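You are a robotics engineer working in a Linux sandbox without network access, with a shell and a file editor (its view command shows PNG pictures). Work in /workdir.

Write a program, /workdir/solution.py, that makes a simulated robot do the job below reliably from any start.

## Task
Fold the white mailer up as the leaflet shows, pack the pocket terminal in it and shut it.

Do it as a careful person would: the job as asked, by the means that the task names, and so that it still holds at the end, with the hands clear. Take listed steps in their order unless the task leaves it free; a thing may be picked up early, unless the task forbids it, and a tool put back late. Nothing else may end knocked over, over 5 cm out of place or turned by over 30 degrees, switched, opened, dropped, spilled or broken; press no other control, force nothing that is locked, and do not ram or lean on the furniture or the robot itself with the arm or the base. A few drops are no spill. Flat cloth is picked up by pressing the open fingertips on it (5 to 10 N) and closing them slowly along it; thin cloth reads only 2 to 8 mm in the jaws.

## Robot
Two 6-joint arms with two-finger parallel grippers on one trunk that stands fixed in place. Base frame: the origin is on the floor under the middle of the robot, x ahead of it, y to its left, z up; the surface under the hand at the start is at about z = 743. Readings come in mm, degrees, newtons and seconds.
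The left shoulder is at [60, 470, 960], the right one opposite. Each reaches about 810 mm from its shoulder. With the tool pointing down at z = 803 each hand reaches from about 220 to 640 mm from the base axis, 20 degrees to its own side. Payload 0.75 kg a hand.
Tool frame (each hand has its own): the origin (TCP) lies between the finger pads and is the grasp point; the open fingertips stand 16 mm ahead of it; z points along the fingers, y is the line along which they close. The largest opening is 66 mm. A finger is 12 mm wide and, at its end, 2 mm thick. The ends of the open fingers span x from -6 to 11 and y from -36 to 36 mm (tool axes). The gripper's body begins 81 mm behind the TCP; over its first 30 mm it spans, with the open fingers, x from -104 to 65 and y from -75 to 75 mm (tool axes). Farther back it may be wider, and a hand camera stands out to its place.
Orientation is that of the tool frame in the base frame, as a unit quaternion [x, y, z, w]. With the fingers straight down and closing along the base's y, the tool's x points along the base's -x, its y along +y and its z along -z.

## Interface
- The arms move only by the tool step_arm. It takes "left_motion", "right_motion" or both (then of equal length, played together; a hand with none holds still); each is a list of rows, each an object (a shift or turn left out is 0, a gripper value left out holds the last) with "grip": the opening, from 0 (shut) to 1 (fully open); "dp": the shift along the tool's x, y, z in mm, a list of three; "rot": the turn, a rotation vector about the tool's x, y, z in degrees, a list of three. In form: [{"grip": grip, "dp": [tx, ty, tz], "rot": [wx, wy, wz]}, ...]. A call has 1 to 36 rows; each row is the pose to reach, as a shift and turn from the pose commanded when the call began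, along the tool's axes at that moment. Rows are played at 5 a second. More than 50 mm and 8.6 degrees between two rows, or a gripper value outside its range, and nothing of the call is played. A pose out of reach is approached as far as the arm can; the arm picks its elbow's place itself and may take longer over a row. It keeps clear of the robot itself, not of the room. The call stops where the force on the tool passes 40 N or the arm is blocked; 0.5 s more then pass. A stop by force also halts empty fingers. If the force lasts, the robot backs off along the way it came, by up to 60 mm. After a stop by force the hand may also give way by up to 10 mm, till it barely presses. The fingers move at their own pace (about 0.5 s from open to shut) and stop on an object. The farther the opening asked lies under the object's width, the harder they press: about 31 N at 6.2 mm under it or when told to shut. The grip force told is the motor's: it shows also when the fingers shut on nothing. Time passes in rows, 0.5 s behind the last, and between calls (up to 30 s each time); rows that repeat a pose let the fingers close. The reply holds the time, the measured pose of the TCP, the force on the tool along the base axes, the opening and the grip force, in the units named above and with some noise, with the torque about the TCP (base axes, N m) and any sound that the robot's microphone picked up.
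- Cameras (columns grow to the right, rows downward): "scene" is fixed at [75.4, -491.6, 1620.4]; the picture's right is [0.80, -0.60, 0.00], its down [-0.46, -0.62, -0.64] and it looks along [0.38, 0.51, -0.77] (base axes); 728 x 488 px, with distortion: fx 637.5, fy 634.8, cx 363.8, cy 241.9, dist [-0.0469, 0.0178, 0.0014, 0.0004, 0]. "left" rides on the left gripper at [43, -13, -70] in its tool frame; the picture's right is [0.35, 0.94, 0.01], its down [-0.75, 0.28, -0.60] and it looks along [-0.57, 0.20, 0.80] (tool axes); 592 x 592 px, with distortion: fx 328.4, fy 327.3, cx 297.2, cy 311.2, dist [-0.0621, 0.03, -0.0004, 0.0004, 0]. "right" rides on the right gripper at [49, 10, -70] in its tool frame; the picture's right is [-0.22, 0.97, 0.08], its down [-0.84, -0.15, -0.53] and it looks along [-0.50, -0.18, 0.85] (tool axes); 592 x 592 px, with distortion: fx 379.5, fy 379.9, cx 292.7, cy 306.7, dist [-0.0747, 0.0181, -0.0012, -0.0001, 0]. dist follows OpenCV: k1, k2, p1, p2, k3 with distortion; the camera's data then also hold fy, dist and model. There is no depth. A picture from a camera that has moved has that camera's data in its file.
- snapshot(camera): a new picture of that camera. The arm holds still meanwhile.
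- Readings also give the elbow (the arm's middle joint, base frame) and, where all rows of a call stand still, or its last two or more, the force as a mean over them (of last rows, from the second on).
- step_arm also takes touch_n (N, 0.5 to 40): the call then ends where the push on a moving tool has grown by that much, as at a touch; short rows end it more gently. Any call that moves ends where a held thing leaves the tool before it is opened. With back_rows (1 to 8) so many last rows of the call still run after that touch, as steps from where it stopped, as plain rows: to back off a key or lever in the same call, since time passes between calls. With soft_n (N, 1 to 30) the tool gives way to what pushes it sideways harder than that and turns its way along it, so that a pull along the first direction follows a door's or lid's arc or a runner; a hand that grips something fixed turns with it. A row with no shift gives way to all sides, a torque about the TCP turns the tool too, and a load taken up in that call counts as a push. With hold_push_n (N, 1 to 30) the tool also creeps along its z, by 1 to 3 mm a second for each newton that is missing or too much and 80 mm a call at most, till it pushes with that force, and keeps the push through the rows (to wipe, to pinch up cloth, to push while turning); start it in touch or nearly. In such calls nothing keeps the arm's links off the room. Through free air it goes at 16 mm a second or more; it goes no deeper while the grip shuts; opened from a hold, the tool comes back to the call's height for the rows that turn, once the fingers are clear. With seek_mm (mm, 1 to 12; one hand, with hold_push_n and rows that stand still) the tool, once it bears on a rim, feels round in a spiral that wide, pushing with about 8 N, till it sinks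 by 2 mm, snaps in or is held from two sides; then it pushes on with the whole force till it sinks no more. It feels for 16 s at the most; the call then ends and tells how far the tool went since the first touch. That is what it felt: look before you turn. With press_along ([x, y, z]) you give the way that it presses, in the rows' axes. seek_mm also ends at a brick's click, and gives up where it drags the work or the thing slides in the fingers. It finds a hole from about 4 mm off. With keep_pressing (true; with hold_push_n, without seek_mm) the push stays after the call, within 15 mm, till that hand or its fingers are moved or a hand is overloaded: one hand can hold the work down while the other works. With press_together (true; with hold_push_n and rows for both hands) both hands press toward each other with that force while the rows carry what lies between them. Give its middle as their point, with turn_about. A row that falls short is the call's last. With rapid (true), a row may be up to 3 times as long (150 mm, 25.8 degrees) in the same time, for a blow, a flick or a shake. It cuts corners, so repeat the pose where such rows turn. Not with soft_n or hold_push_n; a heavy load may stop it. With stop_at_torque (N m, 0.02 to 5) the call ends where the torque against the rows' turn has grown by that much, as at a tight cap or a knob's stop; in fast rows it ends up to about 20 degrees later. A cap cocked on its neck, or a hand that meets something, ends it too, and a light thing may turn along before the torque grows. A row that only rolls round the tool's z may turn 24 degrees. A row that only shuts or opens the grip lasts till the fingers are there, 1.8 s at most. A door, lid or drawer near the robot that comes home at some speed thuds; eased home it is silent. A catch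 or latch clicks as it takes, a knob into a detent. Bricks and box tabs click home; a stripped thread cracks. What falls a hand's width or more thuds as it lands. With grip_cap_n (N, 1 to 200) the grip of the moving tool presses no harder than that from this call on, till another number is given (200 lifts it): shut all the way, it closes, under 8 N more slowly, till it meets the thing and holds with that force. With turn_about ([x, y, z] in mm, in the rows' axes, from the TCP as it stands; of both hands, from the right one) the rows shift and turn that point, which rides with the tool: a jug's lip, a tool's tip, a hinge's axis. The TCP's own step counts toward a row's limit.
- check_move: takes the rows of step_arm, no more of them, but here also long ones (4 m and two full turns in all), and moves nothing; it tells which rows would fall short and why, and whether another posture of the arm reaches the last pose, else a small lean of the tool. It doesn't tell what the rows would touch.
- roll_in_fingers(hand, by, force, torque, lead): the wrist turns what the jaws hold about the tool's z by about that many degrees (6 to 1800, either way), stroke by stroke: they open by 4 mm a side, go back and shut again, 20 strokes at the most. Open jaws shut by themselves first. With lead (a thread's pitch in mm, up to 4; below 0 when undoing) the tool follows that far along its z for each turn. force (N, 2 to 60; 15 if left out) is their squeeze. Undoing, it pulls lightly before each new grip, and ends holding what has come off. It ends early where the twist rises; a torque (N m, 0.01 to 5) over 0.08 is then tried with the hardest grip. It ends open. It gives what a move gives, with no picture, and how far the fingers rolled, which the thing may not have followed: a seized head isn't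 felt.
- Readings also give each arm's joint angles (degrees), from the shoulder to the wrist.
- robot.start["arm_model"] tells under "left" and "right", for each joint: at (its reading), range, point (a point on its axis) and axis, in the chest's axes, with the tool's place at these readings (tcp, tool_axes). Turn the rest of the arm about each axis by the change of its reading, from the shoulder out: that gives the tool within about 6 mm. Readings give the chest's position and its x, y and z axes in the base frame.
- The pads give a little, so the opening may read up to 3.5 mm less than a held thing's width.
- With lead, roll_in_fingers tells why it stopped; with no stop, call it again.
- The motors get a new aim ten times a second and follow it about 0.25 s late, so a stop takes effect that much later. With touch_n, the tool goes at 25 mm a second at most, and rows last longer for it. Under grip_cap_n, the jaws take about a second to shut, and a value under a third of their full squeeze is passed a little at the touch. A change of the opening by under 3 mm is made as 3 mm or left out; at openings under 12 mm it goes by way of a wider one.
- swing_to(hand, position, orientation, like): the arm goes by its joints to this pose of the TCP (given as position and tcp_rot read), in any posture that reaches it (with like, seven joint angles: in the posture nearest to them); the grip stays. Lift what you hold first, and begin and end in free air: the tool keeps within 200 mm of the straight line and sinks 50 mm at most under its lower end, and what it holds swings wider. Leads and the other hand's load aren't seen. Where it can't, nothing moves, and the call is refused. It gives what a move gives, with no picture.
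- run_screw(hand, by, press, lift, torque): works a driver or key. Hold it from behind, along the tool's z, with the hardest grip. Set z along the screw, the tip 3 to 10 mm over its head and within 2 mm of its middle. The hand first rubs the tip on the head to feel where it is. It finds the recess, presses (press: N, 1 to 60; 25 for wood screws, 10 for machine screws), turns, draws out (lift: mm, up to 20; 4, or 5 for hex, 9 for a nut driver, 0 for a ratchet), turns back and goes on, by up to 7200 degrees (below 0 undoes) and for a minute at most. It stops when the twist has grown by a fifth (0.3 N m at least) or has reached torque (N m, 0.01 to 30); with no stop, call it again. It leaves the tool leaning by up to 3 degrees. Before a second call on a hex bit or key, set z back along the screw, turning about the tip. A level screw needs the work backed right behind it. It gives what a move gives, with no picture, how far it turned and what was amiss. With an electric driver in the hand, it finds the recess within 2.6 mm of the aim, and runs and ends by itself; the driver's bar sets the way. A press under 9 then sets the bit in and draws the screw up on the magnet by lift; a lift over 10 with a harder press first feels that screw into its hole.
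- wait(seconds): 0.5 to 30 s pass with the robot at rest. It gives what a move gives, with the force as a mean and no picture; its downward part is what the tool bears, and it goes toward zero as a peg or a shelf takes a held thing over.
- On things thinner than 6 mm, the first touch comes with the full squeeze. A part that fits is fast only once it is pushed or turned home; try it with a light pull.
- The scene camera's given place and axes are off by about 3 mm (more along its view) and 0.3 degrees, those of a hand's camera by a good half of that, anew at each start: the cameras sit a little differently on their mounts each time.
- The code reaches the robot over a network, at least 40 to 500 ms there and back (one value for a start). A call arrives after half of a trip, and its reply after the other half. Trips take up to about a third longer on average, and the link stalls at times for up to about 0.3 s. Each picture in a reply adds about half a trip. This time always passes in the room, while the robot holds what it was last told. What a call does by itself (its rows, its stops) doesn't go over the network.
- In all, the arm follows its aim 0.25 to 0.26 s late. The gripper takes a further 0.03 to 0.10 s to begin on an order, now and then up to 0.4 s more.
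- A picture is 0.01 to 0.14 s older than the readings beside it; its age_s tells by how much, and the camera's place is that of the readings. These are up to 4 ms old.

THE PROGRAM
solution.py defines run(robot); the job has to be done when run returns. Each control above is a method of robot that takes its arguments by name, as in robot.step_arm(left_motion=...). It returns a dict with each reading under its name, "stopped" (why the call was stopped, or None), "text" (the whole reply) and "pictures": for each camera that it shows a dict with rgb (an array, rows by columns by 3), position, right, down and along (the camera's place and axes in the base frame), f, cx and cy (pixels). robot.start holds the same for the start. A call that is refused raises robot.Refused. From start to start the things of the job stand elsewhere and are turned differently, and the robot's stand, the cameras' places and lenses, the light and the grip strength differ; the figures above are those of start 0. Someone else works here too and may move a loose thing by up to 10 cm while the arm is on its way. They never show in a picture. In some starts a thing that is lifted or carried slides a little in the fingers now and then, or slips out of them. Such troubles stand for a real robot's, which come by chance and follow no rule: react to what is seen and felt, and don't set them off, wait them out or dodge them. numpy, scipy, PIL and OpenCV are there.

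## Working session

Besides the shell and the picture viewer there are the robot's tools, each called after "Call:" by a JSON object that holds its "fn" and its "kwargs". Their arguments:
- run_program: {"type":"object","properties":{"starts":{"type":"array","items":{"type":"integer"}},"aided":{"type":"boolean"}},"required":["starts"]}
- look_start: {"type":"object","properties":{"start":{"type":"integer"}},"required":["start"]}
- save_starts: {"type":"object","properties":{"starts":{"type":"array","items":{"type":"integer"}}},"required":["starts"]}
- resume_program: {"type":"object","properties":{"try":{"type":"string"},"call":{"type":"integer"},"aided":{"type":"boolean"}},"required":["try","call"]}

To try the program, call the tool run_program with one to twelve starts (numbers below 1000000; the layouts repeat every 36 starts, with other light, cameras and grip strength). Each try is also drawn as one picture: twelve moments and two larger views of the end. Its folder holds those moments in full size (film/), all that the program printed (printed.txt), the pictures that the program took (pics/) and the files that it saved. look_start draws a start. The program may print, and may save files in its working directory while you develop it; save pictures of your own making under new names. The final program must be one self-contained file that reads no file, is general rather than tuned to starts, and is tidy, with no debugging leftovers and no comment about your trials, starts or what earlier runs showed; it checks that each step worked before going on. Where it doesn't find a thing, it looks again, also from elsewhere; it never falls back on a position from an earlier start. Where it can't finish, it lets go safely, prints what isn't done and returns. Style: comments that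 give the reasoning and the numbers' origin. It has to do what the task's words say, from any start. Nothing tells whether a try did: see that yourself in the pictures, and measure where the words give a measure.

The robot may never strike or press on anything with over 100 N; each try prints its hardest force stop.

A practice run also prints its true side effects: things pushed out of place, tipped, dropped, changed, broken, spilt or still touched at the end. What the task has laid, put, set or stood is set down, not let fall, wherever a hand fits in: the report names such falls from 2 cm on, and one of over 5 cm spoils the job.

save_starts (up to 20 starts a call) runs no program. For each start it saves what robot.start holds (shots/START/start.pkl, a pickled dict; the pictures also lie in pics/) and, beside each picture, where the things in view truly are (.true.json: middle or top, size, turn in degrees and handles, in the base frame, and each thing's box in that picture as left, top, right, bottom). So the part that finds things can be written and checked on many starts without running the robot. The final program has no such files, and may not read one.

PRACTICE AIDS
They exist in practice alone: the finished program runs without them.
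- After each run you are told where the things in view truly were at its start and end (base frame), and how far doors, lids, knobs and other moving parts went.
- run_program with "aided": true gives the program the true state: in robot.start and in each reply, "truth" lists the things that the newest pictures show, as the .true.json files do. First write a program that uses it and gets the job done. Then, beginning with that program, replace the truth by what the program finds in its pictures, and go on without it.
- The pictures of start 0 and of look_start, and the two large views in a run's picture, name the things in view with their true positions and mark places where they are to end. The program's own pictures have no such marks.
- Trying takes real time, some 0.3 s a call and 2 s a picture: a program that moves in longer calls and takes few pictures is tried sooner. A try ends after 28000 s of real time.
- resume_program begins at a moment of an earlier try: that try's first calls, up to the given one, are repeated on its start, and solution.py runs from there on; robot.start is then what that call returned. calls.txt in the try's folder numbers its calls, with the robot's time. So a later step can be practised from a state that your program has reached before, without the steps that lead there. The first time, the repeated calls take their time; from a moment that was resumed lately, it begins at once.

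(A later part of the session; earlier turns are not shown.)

View /workdir/pics/m.png

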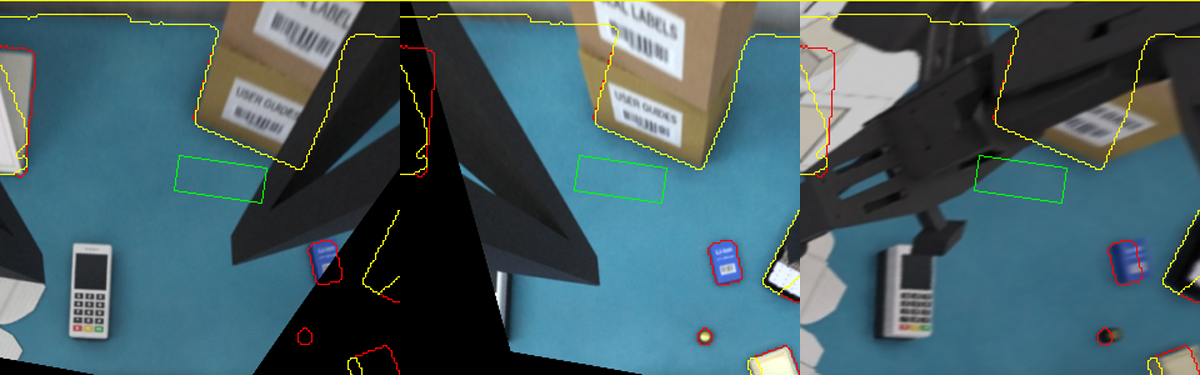

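```bash
cd /workdir && rm -f pics/m.png; python - <<'E'
import cv2,numpy as np
ims=[]
for n in (377,393,409,426,450):
    im=cv2.imread(f'/workdir/runs/094_start330/pics/{n}_scene.png')[70:190,350:470]
    im=cv2.resize(im,(280,280),interpolation=cv2.INTER_CUBIC); cv2.putText(im,str(n),(3,15),0,.5,(0,0,255),2); ims.append(im)
cv2.imwrite('/workdir/pics/m.png',np.hstack(ims))
E
```

```text
(no output)
```

View /workdir/pics/m.png

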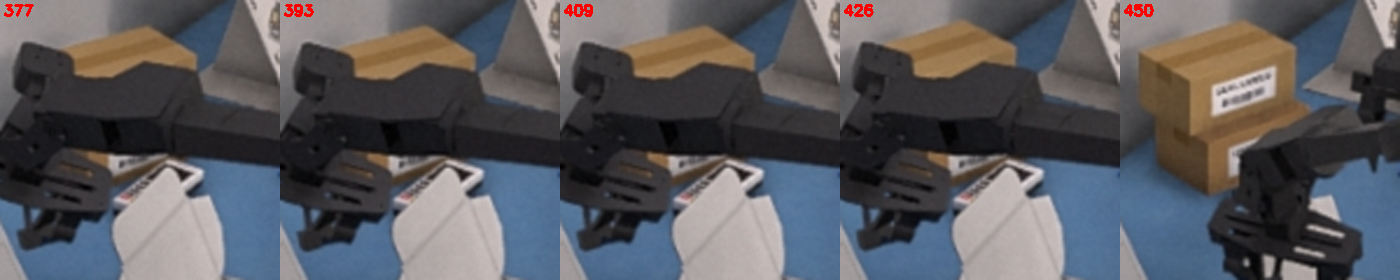

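```bash
cd /workdir && cmp solution.py bak/solution091.py && echo same && wc -l solution.py && grep -n "def choose_grasp" -A75 src/f_job.py && cat dev/t330.py
```

```text
same
2051 solution.py
130:    def choose_grasp(self, routes):
131-        """The hand and the most upright grasp for one of the routes, clear of tall things."""
132-        def fits(aims):
133-            hull = np.vstack([apply(aim.pose @ inverse(TIP), HULL) for aim in aims])
134-            low = hull[hull[:, 2] < self.mailer.table + TALL]
135-            return self.room.clearance(low, tall=True).min() > gap and hand.arm.at_ease(aims, bend)
136-
137-        styles = sorted(GRASP_STYLES, key=self.failed_grasps.count)
138-        for gap, bend, style, side in product((15, -10, -np.inf), (8, 0), styles, (RIGHT, LEFT)):
139-            hand = self.hands[side]
140-            pick = [hand.at_terminal(self.terminal, style, GRASP_HEIGHT + lift, OPEN, back=back)
141-                    for back, lift in ((130, 0), (0, 0), (0, LIFT))]
142-            for route in routes(side) if fits(pick) else ():
143-                aims = pick + [hand.at_terminal(place, style, z, 0) for place, z in route]
144-                if fits(aims):
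145-                    return hand, style, route, aims
146-        raise Setback('the terminal is out of reach')
147-
148-    def carry_terminal(self, routes):
149-        """Pick the terminal up and set it down; routes(side) yields lists of places and heights."""
150-        self.search_terminal()
151-        hand, style, route, aims = self.choose_grasp(routes)
152-        self.rig.park(self.hands[-hand.side].arm)
153-
154-        def at(place, z, opening, rows=1, back=0.):
155-            return hand.at_terminal(place, style, z, opening, rows, back)
156-
157-        def holding():
158-            return abs(hand.arm.width - TERMINAL[1]) < 5
159-
160-        def check_grip():
161-            if not holding():
162-                raise Setback('the terminal is not in the jaws')
163-
164-        def set_down(place, z):
165-            hand.move(at(place, z - 2, 0, 4), at(place, z, 63, 3), at(place, z + 25, 63, 4))
166-
167-        self.failed_grasps.append(style)  # until it has worked
168-        hand.swing(*aims)
169-        # The jaws clear the terminal by only 4 mm a side, so keep looking on the way down.
170-        for back in (95, 58, 24):
171-            aimed_at = self.terminal
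172-            hand.advance(at(aimed_at, GRASP_HEIGHT, OPEN, 3, back))
173-            self.find_terminal([self.rig.picture(hand.arm)])
174-            if abs(difference(planar(*aimed_at), planar(*self.terminal))).max() > back / 3:
175-                raise Setback('the terminal is not where it was')
176-        hand.advance(*[at(self.terminal, GRASP_HEIGHT, OPEN, 3, back) for back in (21, 0)])
177-        hand.move(at(self.terminal, GRASP_HEIGHT, 0, 4))
178-        check_grip()
179-        self.failed_grasps.clear()
180-        *way, (place, height) = [(self.terminal, GRASP_HEIGHT + LIFT), *route]
181-        try:
182-            hand.move(*[at(*stop, 0, 3) for stop in way])
183-            check_grip()
184-            hand.move(at(place, height + 15, 0, 3))
185-        except Setback:
186-            if holding():
187-                hand.move(moved(hand.arm.aim, z=30), at(*way[0], 0))
188-                set_down(self.terminal, GRASP_HEIGHT)
189-            raise
190-        set_down(place, height)
191-        hand.move(*[at(stop, max(z, 95), OPEN) for stop, z in way[:1:-1]],
192-                  moved(at(*way[1], OPEN), z=100))
193-        self.terminal = place
194-
195-    def park_terminal(self, attempt):
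196-        if attempt:
197-            self.search_terminal()
198-        places = self.room.parking_places(self.terminal, self.mailer, self.work_place)
199-
200-        def routes(side):
201-            own = [place for place in places if place[1] * side < 0]
202-            return ([(place + (0, 0, turn), GRASP_HEIGHT + lift) for lift in (LIFT, 0)]
203-                    for place, turn in product(own[:30], (0, 180)))
204-
205-        if places:
exec(open('u.py').read().split("if __name__")[0])
j,views=get(150);j.room=Room(views,j.mailer,j.terminal);room=j.room
j.terminal=vec(612,-254,-98);hand=j.hands[RIGHT]
for style in GRASP_STYLES:
    pick=[hand.at_terminal(j.terminal,style,GRASP_HEIGHT+l,OPEN,back=b) for b,l in ((130,0),(0,0),(0,LIFT))]
    hull=np.vstack([apply(a.pose@inverse(TIP),HULL) for a in pick]);low=hull[hull[:,2]<j.mailer.table+TALL]
    if hand.arm.at_ease(pick,0): print(style,round(float(room.clearance(low,tall=True).min())),hand.arm.at_ease(pick,8),end=' | ')
P=grid(np.arange(99,899,2.),np.arange(-701,699,2.),j.mailer.table);ims=[]
for v in (views[1],views[2],views[0]):
    im=np.uint8(np.clip(v.from_above(v.rgb,P)*200,0,255))[...,::-1].copy()
    for m,c in ((room.to_any,(0,0,255)),(room.to_tall,(0,255,255))):
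        f=cv2.resize(np.uint8(m<0),None,fx=2,fy=2,interpolation=0);cv2.drawContours(im,cv2.findContours(f,cv2.RETR_LIST,1)[0],-1,c,1)
    cv2.polylines(im,[np.int32((placed(j.terminal,np.array([(-70,-29,0),(70,-29,0),(70,29,0),(-70,29,0)]))[0,:,:2]-(99,-701))/2)],True,(0,255,0),1)
    ims.append(np.ascontiguousarray(im[80:400,100:400].transpose(1,0,2)[::-1,::-1]))
show(ims,3,400)
```

```bash
cd /workdir && sed -n 1,130p src/f_job.py && sed -n 195,215p src/f_job.py && grep -n "def pack_terminal" -A45 src/f_job.py && grep -n "def run" -B60 -A40 src/f_job.py | tail -130
```

```text
# ----------------------------------------------------------------------------------- the job

NOMINAL_TABLE = 740.  # only a first guess; the height is measured on the blank
# Leans and camera sides like those of the work, so that the calibration holds where it is needed.
SURVEY_POSTURES = ((lean(45, -20), TO_FRONT), (lean(40, -10), UP), (lean(20), OUT))
WORK_POSTURES = ((lean(8), TO_FRONT), (lean(50, 35), UP), (lean(15), IN), *SURVEY_POSTURES)
# The hand may lean along the terminal freely, but across it only till a finger nears the table.
GRASP_STYLES = sorted(product((0, 180), (0, 15, -15, 30, 42), (0, -12, 12)),
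                      key=lambda style: abs(style[1]) + 3 * abs(style[2]))
GRASP_HEIGHT = 14.  # half the terminal's height
LIFT, TALL = 30., 190.  # heights that clear the small parts, and the stacked cartons
LID_UPRIGHT = 5.  # the lid's angle while its flap is folded


class Unfinished(Exception):
    """A step has failed in all its attempts."""


class Job:
    def __init__(self, robot):
        self.rig = Rig(robot)
        self.mailer = Mailer((0, 0, WORK_YAW), NOMINAL_TABLE)  # not seen yet
        self.hands = {side: Hand(side, self) for side in SIDES}
        self.room = self.work_place = self.terminal = None
        self.sightings, self.failed_grasps = [], []
        self.lifted_ears = {FRONT: set(), BACK: set()}

    def headroom(self, points):
        """Roughly how near points come to the table, the platform, the mailer or other things."""
        height = points[:, 2] - self.mailer.table
        card = apply(self.mailer.frame, folded(self.mailer.panel_frames(), FACE, FACE_PANEL))
        gaps = [height, np.maximum(points[:, 0] - PLATFORM_FRONT, points[:, 2] - PLATFORM_TOP),
                KDTree(card).query(points)[0]]
        if self.room:  # the only tall thing nearby is the leaflet, and it leans back by 35 degrees
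            gaps.append(self.room.clearance(points) + .7 * height)
        return np.min(gaps)

    def attempt(self, goal, step, attempts=6):
        """Repeat step(attempt) till it reports success; after a setback the hands let go first."""
        for attempt in range(attempts):
            try:
                if step(attempt):
                    return
            except (Setback, np.linalg.LinAlgError) as setback:
                print(f'{goal}: {setback}')
                self.withdraw()
        raise Unfinished(goal)

    def withdraw(self):
        """The hand at work goes first, while the other one still holds the mailer."""
        at_work = self.rig.last_moved
        for hand in sorted(self.hands.values(), key=lambda hand: hand.arm is not at_work):
            hand.withdraw()

    # ---- looking

    def overviews(self, spacing=230):
        """Views that together cover the table within reach."""
        for hand in self.hands.values():
            self.rig.park(hand.arm)
        yield self.rig.picture(self.rig.stand)
        for side, y in product((RIGHT, LEFT), range(100, 450, spacing)):
            yield self.hands[side].view((440, -side * y), UP, TO_FRONT, 280)

    def calibrate_on_blank(self, postures):
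        """Look at the flat blank in several postures, and fit the arms, the blank and the table."""
        mailer, views, sightings = self.mailer, [], []
        for side in (RIGHT, LEFT):
            self.rig.park(self.hands[-side].arm)
            views += [self.hands[side].view(apply(mailer.frame, FACE.mean(0)), *posture)
                      for posture in postures]
        self.rig.park(self.hands[LEFT].arm)
        views.append(self.rig.picture(self.rig.stand))
        for view in views:
            _, place = spot_blank(view, mailer.table, mailer.place[2] + np.arange(-12, 13, 4))
            camera = inverse(planar(*place, mailer.table)) @ view.camera()
            sightings.append(sight_blank(view, camera, rest=len(self.sightings)))
        sightings = list(filter(None, sightings))
        if len(sightings) < len(views) / 2:
            raise Setback('the blank does not show clearly')
        mailer.place, mailer.table = calibrate([*self.rig.arms.values(), self.rig.stand],
                                               self.sightings + sightings, mailer.table)
        self.sightings += sightings
        for hand in self.hands.values():
            hand.rise = 0.
        return views

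    def survey(self, _):
        """Find the blank, the terminal and the bare table, and choose where to fold."""
        mailer, views = self.mailer, list(self.overviews())
        score, mailer.place = max((spot_blank(view, mailer.table) for view in views),
                                  key=itemgetter(0))
        if score < .4:
            raise Setback('the blank is not in sight')
        more_views = self.calibrate_on_blank(SURVEY_POSTURES)
        self.search_terminal(views[1:] + more_views)
        self.room = Room(views + more_views, mailer, self.terminal)
        self.work_place = self.room.work_place()
        return True

    def search_terminal(self, views=()):
        """Close overviews follow on the given views, since the fingers hide a part of each."""
        self.find_terminal(chain(views, self.overviews(115)))

    def find_terminal(self, views):
        for view in views:
            score, place = spot_terminal(view, self.mailer.table)
            if score > .62:  # other things reach 0.5 at most
                self.terminal = place
                return
        raise Setback('the terminal is not in sight')

    def look(self, expected=None):
        """Measure the mailer's place and folds; `expected` names those that may have changed."""
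        for _ in range(2):
            before = self.mailer.place.copy()
            middle = apply(self.mailer.frame, (0, 15, 0))
            views = [hand.view(middle) for hand in self.hands.values()]
            found = track(self.mailer, views + [self.rig.picture(self.rig.stand)], expected or {})
            if found and np.linalg.norm((self.mailer.place - before)[:2]) < 40:
                return views
            if not found:
                track(self.mailer, list(self.overviews()), expected or {})
        raise Setback('the mailer does not show clearly')

    # ---- making room

    def choose_grasp(self, routes):
    def park_terminal(self, attempt):
        if attempt:
            self.search_terminal()
        places = self.room.parking_places(self.terminal, self.mailer, self.work_place)

        def routes(side):
            own = [place for place in places if place[1] * side < 0]
            return ([(place + (0, 0, turn), GRASP_HEIGHT + lift) for lift in (LIFT, 0)]
                    for place, turn in product(own[:30], (0, 180)))

        if places:
            self.carry_terminal(routes)
            self.search_terminal()
            self.look()
        return not self.room.parking_places(self.terminal, self.mailer, self.work_place)

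    def push_blank(self, failed, _):
        """Make one push; `failed` lists the pushes that went wrong since the blank last moved."""
        if failed:
            self.look()
        before = self.mailer.place
```

```bash
cd /workdir && grep -n "GRASP_STYLES" -B6 -A6 src/[a-e]*.py | head -60; grep -n "def at_terminal" -A22 src/e_hand.py; grep -n "def advance" -A22 src/e_hand.py; grep -n "class Room" -A110 src/d_room.py
```

```text
583:    def at_terminal(self, place, style, z, opening, rows=1, back=0.):
584-        """The jaws across the terminal's width; a style is the way round, a pitch and a roll."""
585-        way, pitch, roll = style
586-        turn = rot(z=way) @ rot(180 + roll) @ rot(y=pitch)
587-        middle = planar(*place, self.mailer.table + self.rise + z)
588-        return Aim(middle @ pose(turn) @ shift(0, 0, -back), opening, np.zeros(3), rows)
69:    def advance(self, *aims):
70-        """Move, and check that nothing has held the hand back; in free air it misses by 5 mm."""
71-        self.move(*aims)
72-        if np.linalg.norm((self.arm.tip() - aims[-1].pose)[:3, 3]) > 9:
73-            raise Setback(f'something is in the way of the {self.arm.name} hand')
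74-
75-    def follow(self, aims, rest):
76-        """Play aims one by one and make up for what the soft arm misses; then play the rest."""
77-        extra, most = np.zeros(3), vec(15, 15, 4)
78-        for aim in aims:
79-            self.move(aim._replace(pose=shift(*extra) @ aim.pose))
80-            extra = np.clip(extra + .7 * (aim.pose - self.arm.tip())[:3, 3], -most, most)
81-        self.move(*[aim._replace(pose=shift(*extra) @ aim.pose) for aim in rest])
82-
83-    def check_pinch(self):
84-        if self.arm.width < .4:  # the jaws read 1 mm on the card
85-            raise Setback(f'the {self.arm.name} hand has missed the card')
86-
87-    def swing(self, *aims):
88-        """Go by the joints to the first aim, in a posture that also serves for the others."""
89-        arm = self.arm
90-        q = arm.posture(aims)
91-        if q is None:
15:class Room:
16-    """A map of how far each place on the table is from anything that has to stay untouched."""
17-
18-    CELL = 4.
19-    CELLS = grid(np.arange(100, 900, CELL), np.arange(-700, 700, CELL))
20-
21-    def __init__(self, views, mailer, terminal):
22-        def bare_behind(*heights):
23-            return np.any([view.bare(self.CELLS + [0, 0, mailer.table + height])
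24-                           for view, height in product(views, heights)], axis=0)
25-
26-        def distances(free):
27-            free = cv2.medianBlur(free.astype(np.uint8), 3)
28-            return self.CELL * (cv2.distanceTransform(free, cv2.DIST_L2, 5)
29-                                - cv2.distanceTransform(1 - free, cv2.DIST_L2, 5))
30-
31-        free = bare_behind(0) | (off_blank(apply(inverse(mailer.frame), self.CELLS)) < 8)
32-        free |= off_terminal(terminal, self.CELLS) < 25  # with the table that it hides
33-        # A thing is low if some view shows the table through the air above it.
34-        self.to_any, self.to_tall = distances(free), distances(free | bare_behind(25, 50, 75, 100))
35-
36-    def clearance(self, points, tall=False):
37-        """The level distance of points from any thing, or from the tall ones only."""
38-        cells = (points - self.CELLS[0, 0]) / self.CELL
39-        return lookup(self.to_tall if tall else self.to_any, cells, -99.)
40-
41-    def work_place(self):
42-        """The place on the work line that is far enough from the platform and the table's edge."""
43-        ears = grid((-155, 155), (-76,)).reshape(-1, 3)  # a finger presses on the table there
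44-        places = np.array([(x, WORK_Y, WORK_YAW) for x in range(362, 388, 5)])
45-        return places[np.minimum(self.clearance(placed(places, ears)).min(1), 10).argmax()]
46-
47-    def parking_places(self, terminal, mailer, work):
48-        """Places where the terminal is out of the way, the best first; none if it already is."""
49-        places = np.array([terminal, *product(range(260, 641, 15), range(-480, 601, 15),
50-                                              range(0, 180, 30))])
51-        jaws = placed(places, grid((-20, 20), (-45, 45)).reshape(-1, 3))
52-        body = placed(places, grid(np.linspace(-70, 70, 7), (-29, 0, 29)).reshape(-1, 3))
53-        x, y, _ = np.moveaxis(apply(inverse(planar(*work)), body), -1, 0)
54-        # Leaning hands sweep low to 340 mm beside the floor's middle, but not right of the lid.
55-        off_work = np.maximum(abs(x) - 340, np.minimum(x - 190, y - 100))
56-        off_mailer = off_blank(apply(inverse(mailer.frame), body))
57-        margin = np.hstack([self.clearance(jaws), self.clearance(body), off_work,
58-                            off_mailer - 10]).min(1)
59-        if margin[0] > 0:
60-            return []
61-        merit = (np.minimum(margin, 25) - .03 * np.linalg.norm(places[:, :2] - terminal[:2], axis=1)
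62-                 - .1 * np.maximum(reaches(places).min(1), 500)
63-                 + .1 * np.minimum(self.clearance(places, tall=True), 150))  # the hand's span
64-        if margin.max() <= 0:
65-            raise Setback('there is no room for the terminal')
66-        return [places[k] for k in np.argsort(-merit) if margin[k] > 0]
67-
68-
69-# One fingertip pushes the flat blank at `point` of its rim, where `inward` is the rim's normal;
70-# `path` holds the places that the blank passes, in the frame of the place where it began.
71-Push = namedtuple('Push', 'point inward path')
72-
73-
74-def list_pushes(step=12., steps=12):
75-    """Pushes on the straight parts of the rim, square to it and 20 degrees to either side.
76-
77-    Friction is spread evenly under the blank. So the middle of its area moves along the force, and
78-    it turns by the force's moment over the squared radius of gyration.
79-    """
80-    middle = FACE.mean(0) * [1, 1, 0]
81-    gyration = FACE[:, :2].var(0).sum()
82-    contacts = ((145.4, -76, 180), (203.5, 0, 180), (145.4, 76, 180), (132, 177, 180),
83-                (110, 205.3, -110), (182, 52.3, -93), (182, -52.3, 93), (55, -107.5, 90))
84-    pushes = []
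85-    for (x, y, normal), side, slant in product(contacts, SIDES, (-20, 0, 20)):
86-        point, inward = vec(x * side, y, 0), vec(cos(normal) * side, sin(normal), 0)
87-        force = rot(z=slant) @ inward
88-        spin = np.cross(point - middle, force) / gyration
89-        scale = step / np.linalg.norm(force + np.cross(spin, point - middle))
90-        motion = pose(rot(*np.degrees(spin * scale)), middle + force * scale) @ shift(*-middle)
91-        pushes.append(Push(point, inward, np.array(
92-            [place_of(np.linalg.matrix_power(motion, k)) for k in range(steps + 1)])))
93-    return pushes
94-
95-
96-PUSHES = list_pushes()
97-FOOTPRINT = EDGE[RIM][::4]
98-
99-
100-def off_line(places):
101-    """How far (mm) places of the flat blank are from those at which the folding can begin."""
102-    x, y, yaw = np.moveaxis(places, -1, 0)
103-    return np.linalg.norm(np.maximum([260 - x, abs(y - WORK_Y) - 10,
104-                                      2.5 * (abs(wrap(yaw - WORK_YAW)) - 2)], 0), axis=0)
105-
106-
107-def plan_push(room, place, terminal, failed):
108-    """The first of up to four pushes that bring the blank to its line: side, push and places."""
109-    def leeway(points):
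110-        return np.minimum(room.clearance(points), off_terminal(terminal, points)).min(-1)
111-
112-    def blank_leeway(places):  # its front may overhang the table's edge, but not its floor
113-        rim, middle = placed(places, FOOTPRINT), placed(places, np.zeros((1, 3)))
114-        return np.minimum.reduce([room.clearance(np.maximum(rim, middle - (0, 999, 0))).min(1),
115-                                  room.clearance(middle[:, 0]) - 65,
116-                                  off_terminal(terminal, rim).min(1)])
117-
118-    least = min(blank_leeway(place)[0] - 1, 12)
119-    places, firsts, best = place[None], [None], (off_line(place), None)
120-    for count in range(4):
121-        options = []
122-        for push in PUSHES:
123-            if count == 0 and any(push is other for other in failed):
124-                continue
125-            paths = placed(places, push.path)
```

```bash
cd /workdir && sed -n 215,520p src/f_job.py
```

```text
        before = self.mailer.place
        if off_line(before) > 12:
            side, push, places = plan_push(self.room, before, self.terminal, failed)
            failed.append(push)
            self.rig.park(self.hands[-side].arm)
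            self.hands[side].push(push, places)
            self.mailer.place = places[-1]
            self.look()
            if abs(self.mailer.place - before).max() > 5:
                failed.clear()
        return off_line(self.mailer.place) <= 12

    def line_up_blank(self):
        self.attempt('bringing the blank between the hands', partial(self.push_blank, []), 20)

    # ---- folding

    def fold(self, goal, moves, angles, clicks=0):
        """Make moves(attempt) till a look shows them done, and so many tabs have clicked.

        `angles` gives two for each panel: where its crease comes to rest after these moves, and
        the least that the next steps need. Later attempts fold a little deeper.
        """
        def step(attempt):
            if attempt:
                self.look(usual)
            if not (attempt and reached()):
                self.fetch_mailer(vec(14, 14, 4.5) / (2 if attempt else 1))
                moves(min(attempt, 3))
                self.look(usual)
            return reached()

        def reached():
            return self.rig.clicks >= clicks and all(
                (self.mailer.fold[name] - least) * np.sign(angle) >= 0
                for name, (angle, least) in angles.items())

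        clicks += self.rig.clicks
        usual = {name: angle for name, (angle, _) in angles.items()}
        self.attempt(goal, step)

    def grip(self, side):
        """The hand that holds the mailer by its front wall, at the work place."""
        hand = self.hands[side]
        hand.grip_front_wall()
        hand.carry_mailer(self.work_place)
        return hand

    def fetch_mailer(self, tolerance):
        """Bring the mailer back if it has strayed, by whatever part of it can be got at."""
        stray, fold = self.mailer.place - self.work_place, self.mailer.fold
        if np.all(abs(stray) < tolerance) or max(fold['wing', side] for side in SIDES) > 30:
            return  # folded wings are in the way of a grip
        if fold['wall', FRONT] >= 35:
            self.grip(LEFT if stray[1] > 0 else RIGHT).release_front_wall()
            self.look()
        elif fold['wall', BACK] >= 35:
            self.raise_wall(BACK)
            self.look()
        else:
            self.line_up_blank()

    def raise_wall(self, end, attempt=0):
        side = end if attempt == 2 else -end  # this hand reaches better; the other has a fresh ear
        worker, holder = self.hands[side], self.hands[-side]
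        fold, lifted = self.mailer.fold, self.lifted_ears[end]
        holder.hold_floor()
        # The ears are at the pictures' borders, where small angles don't show well.
        if fold['wall', end] < 15 and (side not in lifted or fold['ear', side, end] < 28):
            lifted.add(side)
            worker.lift_ear(end)
        worker.raise_wall(end, holder, self.work_place)

    def straighten_front_ear(self, side, attempt):
        """An ear that points inwards would prop the front wall up on the side flap."""
        holder = self.grip(-side)
        self.hands[side].straighten_front_ear(-25 - 8 * attempt)
        holder.release_front_wall()

    def crease_front_wall(self, attempt):
        self.hands[RIGHT].hold_behind_front_wall()
        self.hands[LEFT].crease_front_wall(152 + 4 * attempt)
        self.hands[RIGHT].lift_off()

    def crease_back_wall(self, attempt):
        self.hands[RIGHT].hold_side_flap(28)  # the lid sweeps over the whole floor
        self.hands[LEFT].crease_back_wall(146 + 4 * attempt)
        self.hands[RIGHT].lift_off()

    def fold_back_ear(self, side, attempt):
        self.hands[-side].hold_side_flap(22)
        self.hands[side].fold_back_ear(158 + 4 * attempt)
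        self.hands[-side].lift_off()

    def fold_front_ear(self, side, attempt):
        holder = self.grip(-side)  # else the push tips the wall inwards, and the ear digs in
        self.hands[side].fold_front_ear(158 + 4 * attempt)
        holder.release_front_wall()

    def raise_side(self, side, _):
        holder = self.grip(-side)
        self.hands[side].raise_side(holder)
        holder.release_front_wall()

    def lock_first_side(self, _):
        """Both long walls have to stand at 83 to 90 degrees, or they or their ears are in the way.

        The front wall stays so when it is let go gently; the back wall is held by the lid.
        """
        if self.mailer.fold['wall', FRONT] < 83:
            self.grip(LEFT).release_front_wall()
            self.look()
        holder = self.hands[LEFT]
        holder.hold_back_wall()
        self.lock_side(RIGHT, partial(holder.ease_back, -3))
        holder.release_lid(0)

    def lock_second_side(self, _):
        holder = self.grip(RIGHT)
        self.lock_side(LEFT, lambda: None)
        holder.release_front_wall()

    def lock_side(self, side, readjust):
        """Rock the rolled wall till both its tabs have clicked; readjust() changes the hold."""
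        hand, both = self.hands[side], self.rig.clicks + 2
        hand.roll_side()
        for _ in range(4):
            hand.rock_side()
            if self.rig.clicks >= both:
                break
            readjust()
        hand.release_side()

    def open_lid(self, attempt):
        holder = self.grip(RIGHT)
        self.hands[LEFT].bend_lid_back(-65 - 5 * attempt)
        holder.release_front_wall()

    def pack(self, attempt):
        def routes(side):  # in from the side and in front of the lid, 25 mm above the walls
            x, y, _ = apply(inverse(self.mailer.frame), self.terminal)
            first = (230 * side, -30, GRASP_HEIGHT + LIFT) if abs(x) > 190 else (x, y, 90)
            stops = (first, (200 * side, -30, 90), (0, -15, 90), (0, 0, 85),
                     (0, 0, GRASP_HEIGHT + CARD))
            return ([(place_of(self.mailer.frame @ planar(*at, turn)), z) for *at, z in stops]
                    for turn in (0, 180) if x * side > 0)

        def packed():
            self.search_terminal(self.look())
            corners = placed(self.terminal, grid((-1, 1), (-1, 1)).reshape(-1, 3) * TERMINAL / 2)
            corners = apply(inverse(self.mailer.frame), corners)
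            return outside(NAMES.index('floor'), corners).max() < 3

        if attempt and packed():
            return True
        self.carry_terminal(routes)
        return packed()

    def fold_flap(self, attempt):
        self.hands[LEFT].pinch_lid(LID_UPRIGHT)
        # A flap folded further would no longer press on the front wall, which keeps the lid shut.
        self.hands[RIGHT].fold_flap(LID_UPRIGHT, 115 + 5 * attempt)
        self.hands[LEFT].release_lid(LID_UPRIGHT)

    def fold_wing(self, side, _):
        self.hands[-side].grip_flap()
        self.hands[side].fold_wing()
        self.hands[-side].release_flap()

    def shut(self, _):
        self.hands[LEFT].back_up()
        self.hands[RIGHT].tuck_in()
        self.hands[LEFT].leave_back()

    # ---- the steps, in the leaflet's order

    def prepare(self):
        self.attempt('finding the mailer and the terminal', self.survey)
        self.attempt('putting the terminal aside', self.park_terminal)
        self.line_up_blank()
        self.attempt('measuring the blank', lambda _: self.calibrate_on_blank(WORK_POSTURES))

    def erect_long_walls(self):
        """A wall springs back by nearly half, so it stands only after a fold of 150 degrees."""
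        def ears(end, usual, least):  # they bend on the way, so the look has to allow for that
            return {('ear', side, end): (usual, least) for side in SIDES}

        for end in (BACK, FRONT):
            self.fold('raising the long walls', partial(self.raise_wall, end),
                      {('wall', end): (55, 35), **ears(end, 1, -45)})
        for side in self.lifted_ears[FRONT]:
            self.fold('straightening the lifted ear', partial(self.straighten_front_ear, side),
                      {('ear', side, FRONT): (-6, 4), ('wall', FRONT): (60, 35)})
        self.fold('standing the front wall upright', self.crease_front_wall,
                  {('wall', FRONT): (87, 83), **ears(FRONT, -22, 45)})
        self.fold('standing the back wall upright', self.crease_back_wall,
                  {('wall', BACK): (81, 75)})

    def erect_sides(self):
        for end, fold_ear in ((BACK, self.fold_back_ear), (FRONT, self.fold_front_ear)):
            for side in SIDES:
                self.fold('folding the ears in', partial(fold_ear, side),
                          {('ear', side, end): (88, 80)})
        for side in SIDES:
            self.fold('raising the side walls', partial(self.raise_side, side),
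                      {('outer', side): (44, 33)})
        for side, lock_side in ((RIGHT, self.lock_first_side), (LEFT, self.lock_second_side)):
            self.fold('locking the side walls', lock_side,
                      {('outer', side): (90, 83), ('top', side): (90, 0), ('inner', side): (90, 0)},
                      clicks=2)
            self.mailer.lock(side)

    def close(self):
        self.fold('folding the tuck flap', self.fold_flap, {'lid': (-5, 30), 'flap': (55, 42)})
        for side in SIDES:
            self.fold('folding the wings in', partial(self.fold_wing, side),
                      {('wing', side): (90, 83)})
        self.fold('lowering the lid', lambda _: self.hands[LEFT].crease_lid(), {'lid': (40, 28)})
        self.fold('shutting the lid', self.shut, {'lid': (90, 85), 'flap': (90, 70)})

    def do(self):
        self.prepare()
        self.erect_long_walls()
        self.erect_sides()
        self.fold('making way for the terminal', self.open_lid, {'lid': (-28, -21)})
        self.attempt('packing the terminal', self.pack)
        self.close()


def run(robot):
    job = Job(robot)
    try:
        job.do()
        print('Done: the terminal is in the folded mailer, and its lid is shut.')
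    except Unfinished as goal:
        job.withdraw()
        print(f'Not done: {goal}, and all that comes after it.')
```

```bash
cd /workdir/dev && time python t330.py; cat u.py | head -40; cat b.py
```

```text
(0, -15, 0) -26 True | (180, 15, 0) -29 True | (180, 30, 0) -35 True | (0, 0, 12) 4 True | (180, 0, -12) -4 True | (180, 42, 0) -39 True | (0, -15, 12) -8 True | (180, 15, -12) -11 True | (180, -15, -12) 8 True | (180, 30, -12) -20 True | (180, 42, -12) -23 True | # room maps of the cached surveys
exec(open('s.py').read())
R=pickle.load(open('surveys.pkl','rb'))
def get(n):
    j=_loads(R[n][0]);views=[]
    for c,p,q in R[n][1]:
        a={'left':j.rig.arms[-1],'right':j.rig.arms[1],'scene':j.rig.stand}[c];a.q=q
        views.append(View({**p,'rgb':cv2.imdecode(p['rgb'],1)},a))
    return j,views
def draw(n,crop=(slice(0,190),slice(10,150))):
    j,views=get(n);room=Room(views,j.mailer,j.terminal)
    P=grid(np.arange(99,899,2.),np.arange(-701,699,2.),j.mailer.table);im=np.zeros((*P.shape[:2],3))
    for v in(views[0],views[4],views[3],views[1],views[2]):
        a=v.from_above(v.rgb,P);ok=(a.min(-1)>0)&((v.from_above(v.dark,P)<.5)|(im.max(-1)==0));im[ok]=a[ok]
    im=np.uint8(np.clip(im*200,0,255))[...,::-1].copy()
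    f=cv2.resize(np.uint8(room.to_any<0),None,fx=2,fy=2,interpolation=0);cv2.drawContours(im,cv2.findContours(f,cv2.RETR_LIST,1)[0],-1,(0,0,255),1)
    try: pl=room.parking_places(j.terminal,j.mailer,room.work_place())
    except Setback as e: pl=[];print(n,e)
    if pl: cv2.polylines(im,[np.int32((placed(pl[0],np.array([(-70,-29,0),(70,-29,0),(70,29,0),(-70,29,0)]))[0,:,:2]-(99,-701))/2)],True,(0,255,0),1)
    im=np.ascontiguousarray(im[2*crop[0].start:2*crop[0].stop,2*crop[1].start:2*crop[1].stop].transpose(1,0,2)[::-1,::-1]);cv2.putText(im,str(n),(4,20),0,.7,(0,255,255),2);return im
if __name__=='__main__':
    show([draw(int(n),(slice(20,150),slice(20,130))) for n in sys.argv[1:] or sorted(R)[:30]],6,260)
# b.py exp [try-prefix log-number]: build solution.py = src + dev tail + experiment;  b.py final: src only
import sys,glob,pickle
s=''.join(open(f).read() for f in sorted(glob.glob('/workdir/src/*.py')))
if sys.argv[1]!='final': s+=open('/workdir/dev/tail.py').read()+''.join(open(f'/workdir/dev/{e}.py').read() for e in sys.argv[1].split('+'))
if len(sys.argv)>2:
    d=sorted(glob.glob(f'/workdir/runs/{sys.argv[2]}*'))[0];log=pickle.load(open(d+'/log.pkl','rb'));k=int(sys.argv[3]) or len(log)
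    last=int(open(d+'/calls.txt').read().strip().split('\n')[-1].split()[0])
    if 'room' in log[0]: s+=f'\n_ROOM.__dict__=pickle.loads({log[0]["room"]!r})\n'
    s+=f'\nSTATE={log[k-1]["state"]!r}\n';print(d,'call',k+last-len(log))
open('/workdir/solution.py','w').write(s);compile(s,'s','exec')
real	0m2.279s
user	0m2.167s
sys	0m0.256s
```

```bash
cd /workdir/dev && cat ed.py && cat s.py && grep -n "def at_ease" -B2 -A14 ../src/a_base.py && grep -n "^HULL" -B8 -A8 ../src/*.py | cut -c1-140 && cat ../runs/094_start330/printed.txt | tail -20
```

```text
def sub(p,*pairs):
    import glob
    p=p if '/' in p else glob.glob(f'/workdir/src/{p}*')[0];s=open(p).read()
    for a,b in pairs:
        if isinstance(a,tuple):
            assert s.count(a[0])==1,(a,s.count(a[0]));i=s.index(a[0]);k=s.index(a[1],i+1) if a[1] else len(s);s=s[:i]+b+s[k:]
        else:
            assert s.count(a)==1,(a,s.count(a));s=s.replace(a,b)
    open(p,'w').write(s)
# load the real source as a namespace + helpers for offline work
import glob,pickle,json,sys,os,time
exec(''.join(open(f).read() for f in sorted(glob.glob('/workdir/src/*.py'))))
sys.path.insert(0,'/workdir/dev')
from mont import mont
np.set_printoptions(precision=1, suppress=True, linewidth=200)
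def start(s): return pickle.load(open(f'/workdir/shots/{s}/start.pkl','rb'))
def truth(s):
    T={}
    for c in ['scene','left','right']:
        for t in json.load(open(f'/workdir/shots/{s}/pics/000_{c}.true.json'))['things']: T[t['name'].replace('white mailer ','')]=t
    return T
def show(ims,cols=3,w=480):
    if os.path.exists('/workdir/pics/m.png'): os.remove('/workdir/pics/m.png')
    mont(ims,'/workdir/pics/m.png',cols,w)
def rundir(p): return sorted(glob.glob('/workdir/runs/*'))[-1] if p=='-' else sorted(glob.glob(f'/workdir/runs/{p}*'))[0]
import io,traceback
exec(open('/workdir/dev/tail.py').read().split('OFFSET=')[0])
def load(p):
    "views of a run: list of (log number, View, truth dict, job state at that time)"
    log=pickle.load(open(rundir(p)+'/log.pkl','rb'));out=[]
    for i,l in enumerate(log):
        for c,pic in l['r'].get('pictures',{}).items():
            j=_loads(l['state']);arm={'left':j.rig.arms[-1],'right':j.rig.arms[1],'scene':getattr(j.rig,'stand',None) or Stand()}[c]
            out.append((i+1,lambda pic=pic,arm=arm:View({**pic,'rgb':cv2.imdecode(pic['rgb'],1)},arm),{t['name'].replace('white mailer ',''):t for t in l['r'].get('truth',[])},j,l['where']))
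    return out
288-        return None
289-
290:    def at_ease(self, aims, bend):
291-        """Whether the aims are well in reach with the wrist so bent; a straight one may spin."""
292-        q = self.posture(aims, margin=6)
293-        return q is not None and all(abs(row[4]) > bend for _, row in self.route(aims[0], q, aims))
294-
295-
296-class Stand:
297-    """What carries the scene camera: an arm without joints."""
298-
299-    ERROR_SIZE = vec(.3, .3, .3, 3, 3, 5)
300-    name, q = 'scene', None
301-
302-    def __init__(self):
303-        self.error = np.zeros(6)
304-
../src/a_base.py-116-# A place for a hand: the pose of the point midway between its fingertips (base frame), the
../src/a_base.py-117-# opening in mm, the force that it is to exert, and the least number of rows to get there.
../src/a_base.py-118-Aim = namedtuple('Aim', 'pose opening force rows')
../src/a_base.py-119-
../src/a_base.py-120-OPEN = 66.
../src/a_base.py-121-TIP = shift(3, 0, 16)  # from the TCP to the middle of the fingertips
../src/a_base.py-122-# The outermost points of an open hand, in the tool frame: fingertips, knuckles, the fingers'
../src/a_base.py-123-# rail, the camera, the mount opposite to it, and the wrist.
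../src/a_base.py:124:HULL = np.array([point for box in (((3,), (-35, 35), (16,)),
../src/a_base.py-125-                                   ((-28, 28), (-64, 0, 64), (-46,)),
../src/a_base.py-126-                                   ((-21, 21), (-79, 0, 79), (-71, -98)),
../src/a_base.py-127-                                   ((65,), (-20, 20), (-68, -95)),
../src/a_base.py-128-                                   ((-112, -75), (-23, 23), (-95, -140)),
../src/a_base.py-129-                                   ((-32, 32), (-36, 36), (-180, -225)))
../src/a_base.py-130-                 for point in product(*box)], float)
../src/a_base.py-131-SHOULDERS = np.array([(60., -470 * side, 960) for side in SIDES])
../src/a_base.py-132-PLATFORM_FRONT, PLATFORM_TOP = 175., 833.  # the robot's own slab, which overhangs the table
packing the terminal: the terminal is not in sight
packing the terminal: something is in the way of the right hand
packing the terminal: something is in the way of the right hand
packing the terminal: the terminal is not where it was
Done: the terminal is in the folded mailer, and its lid is shut.
```

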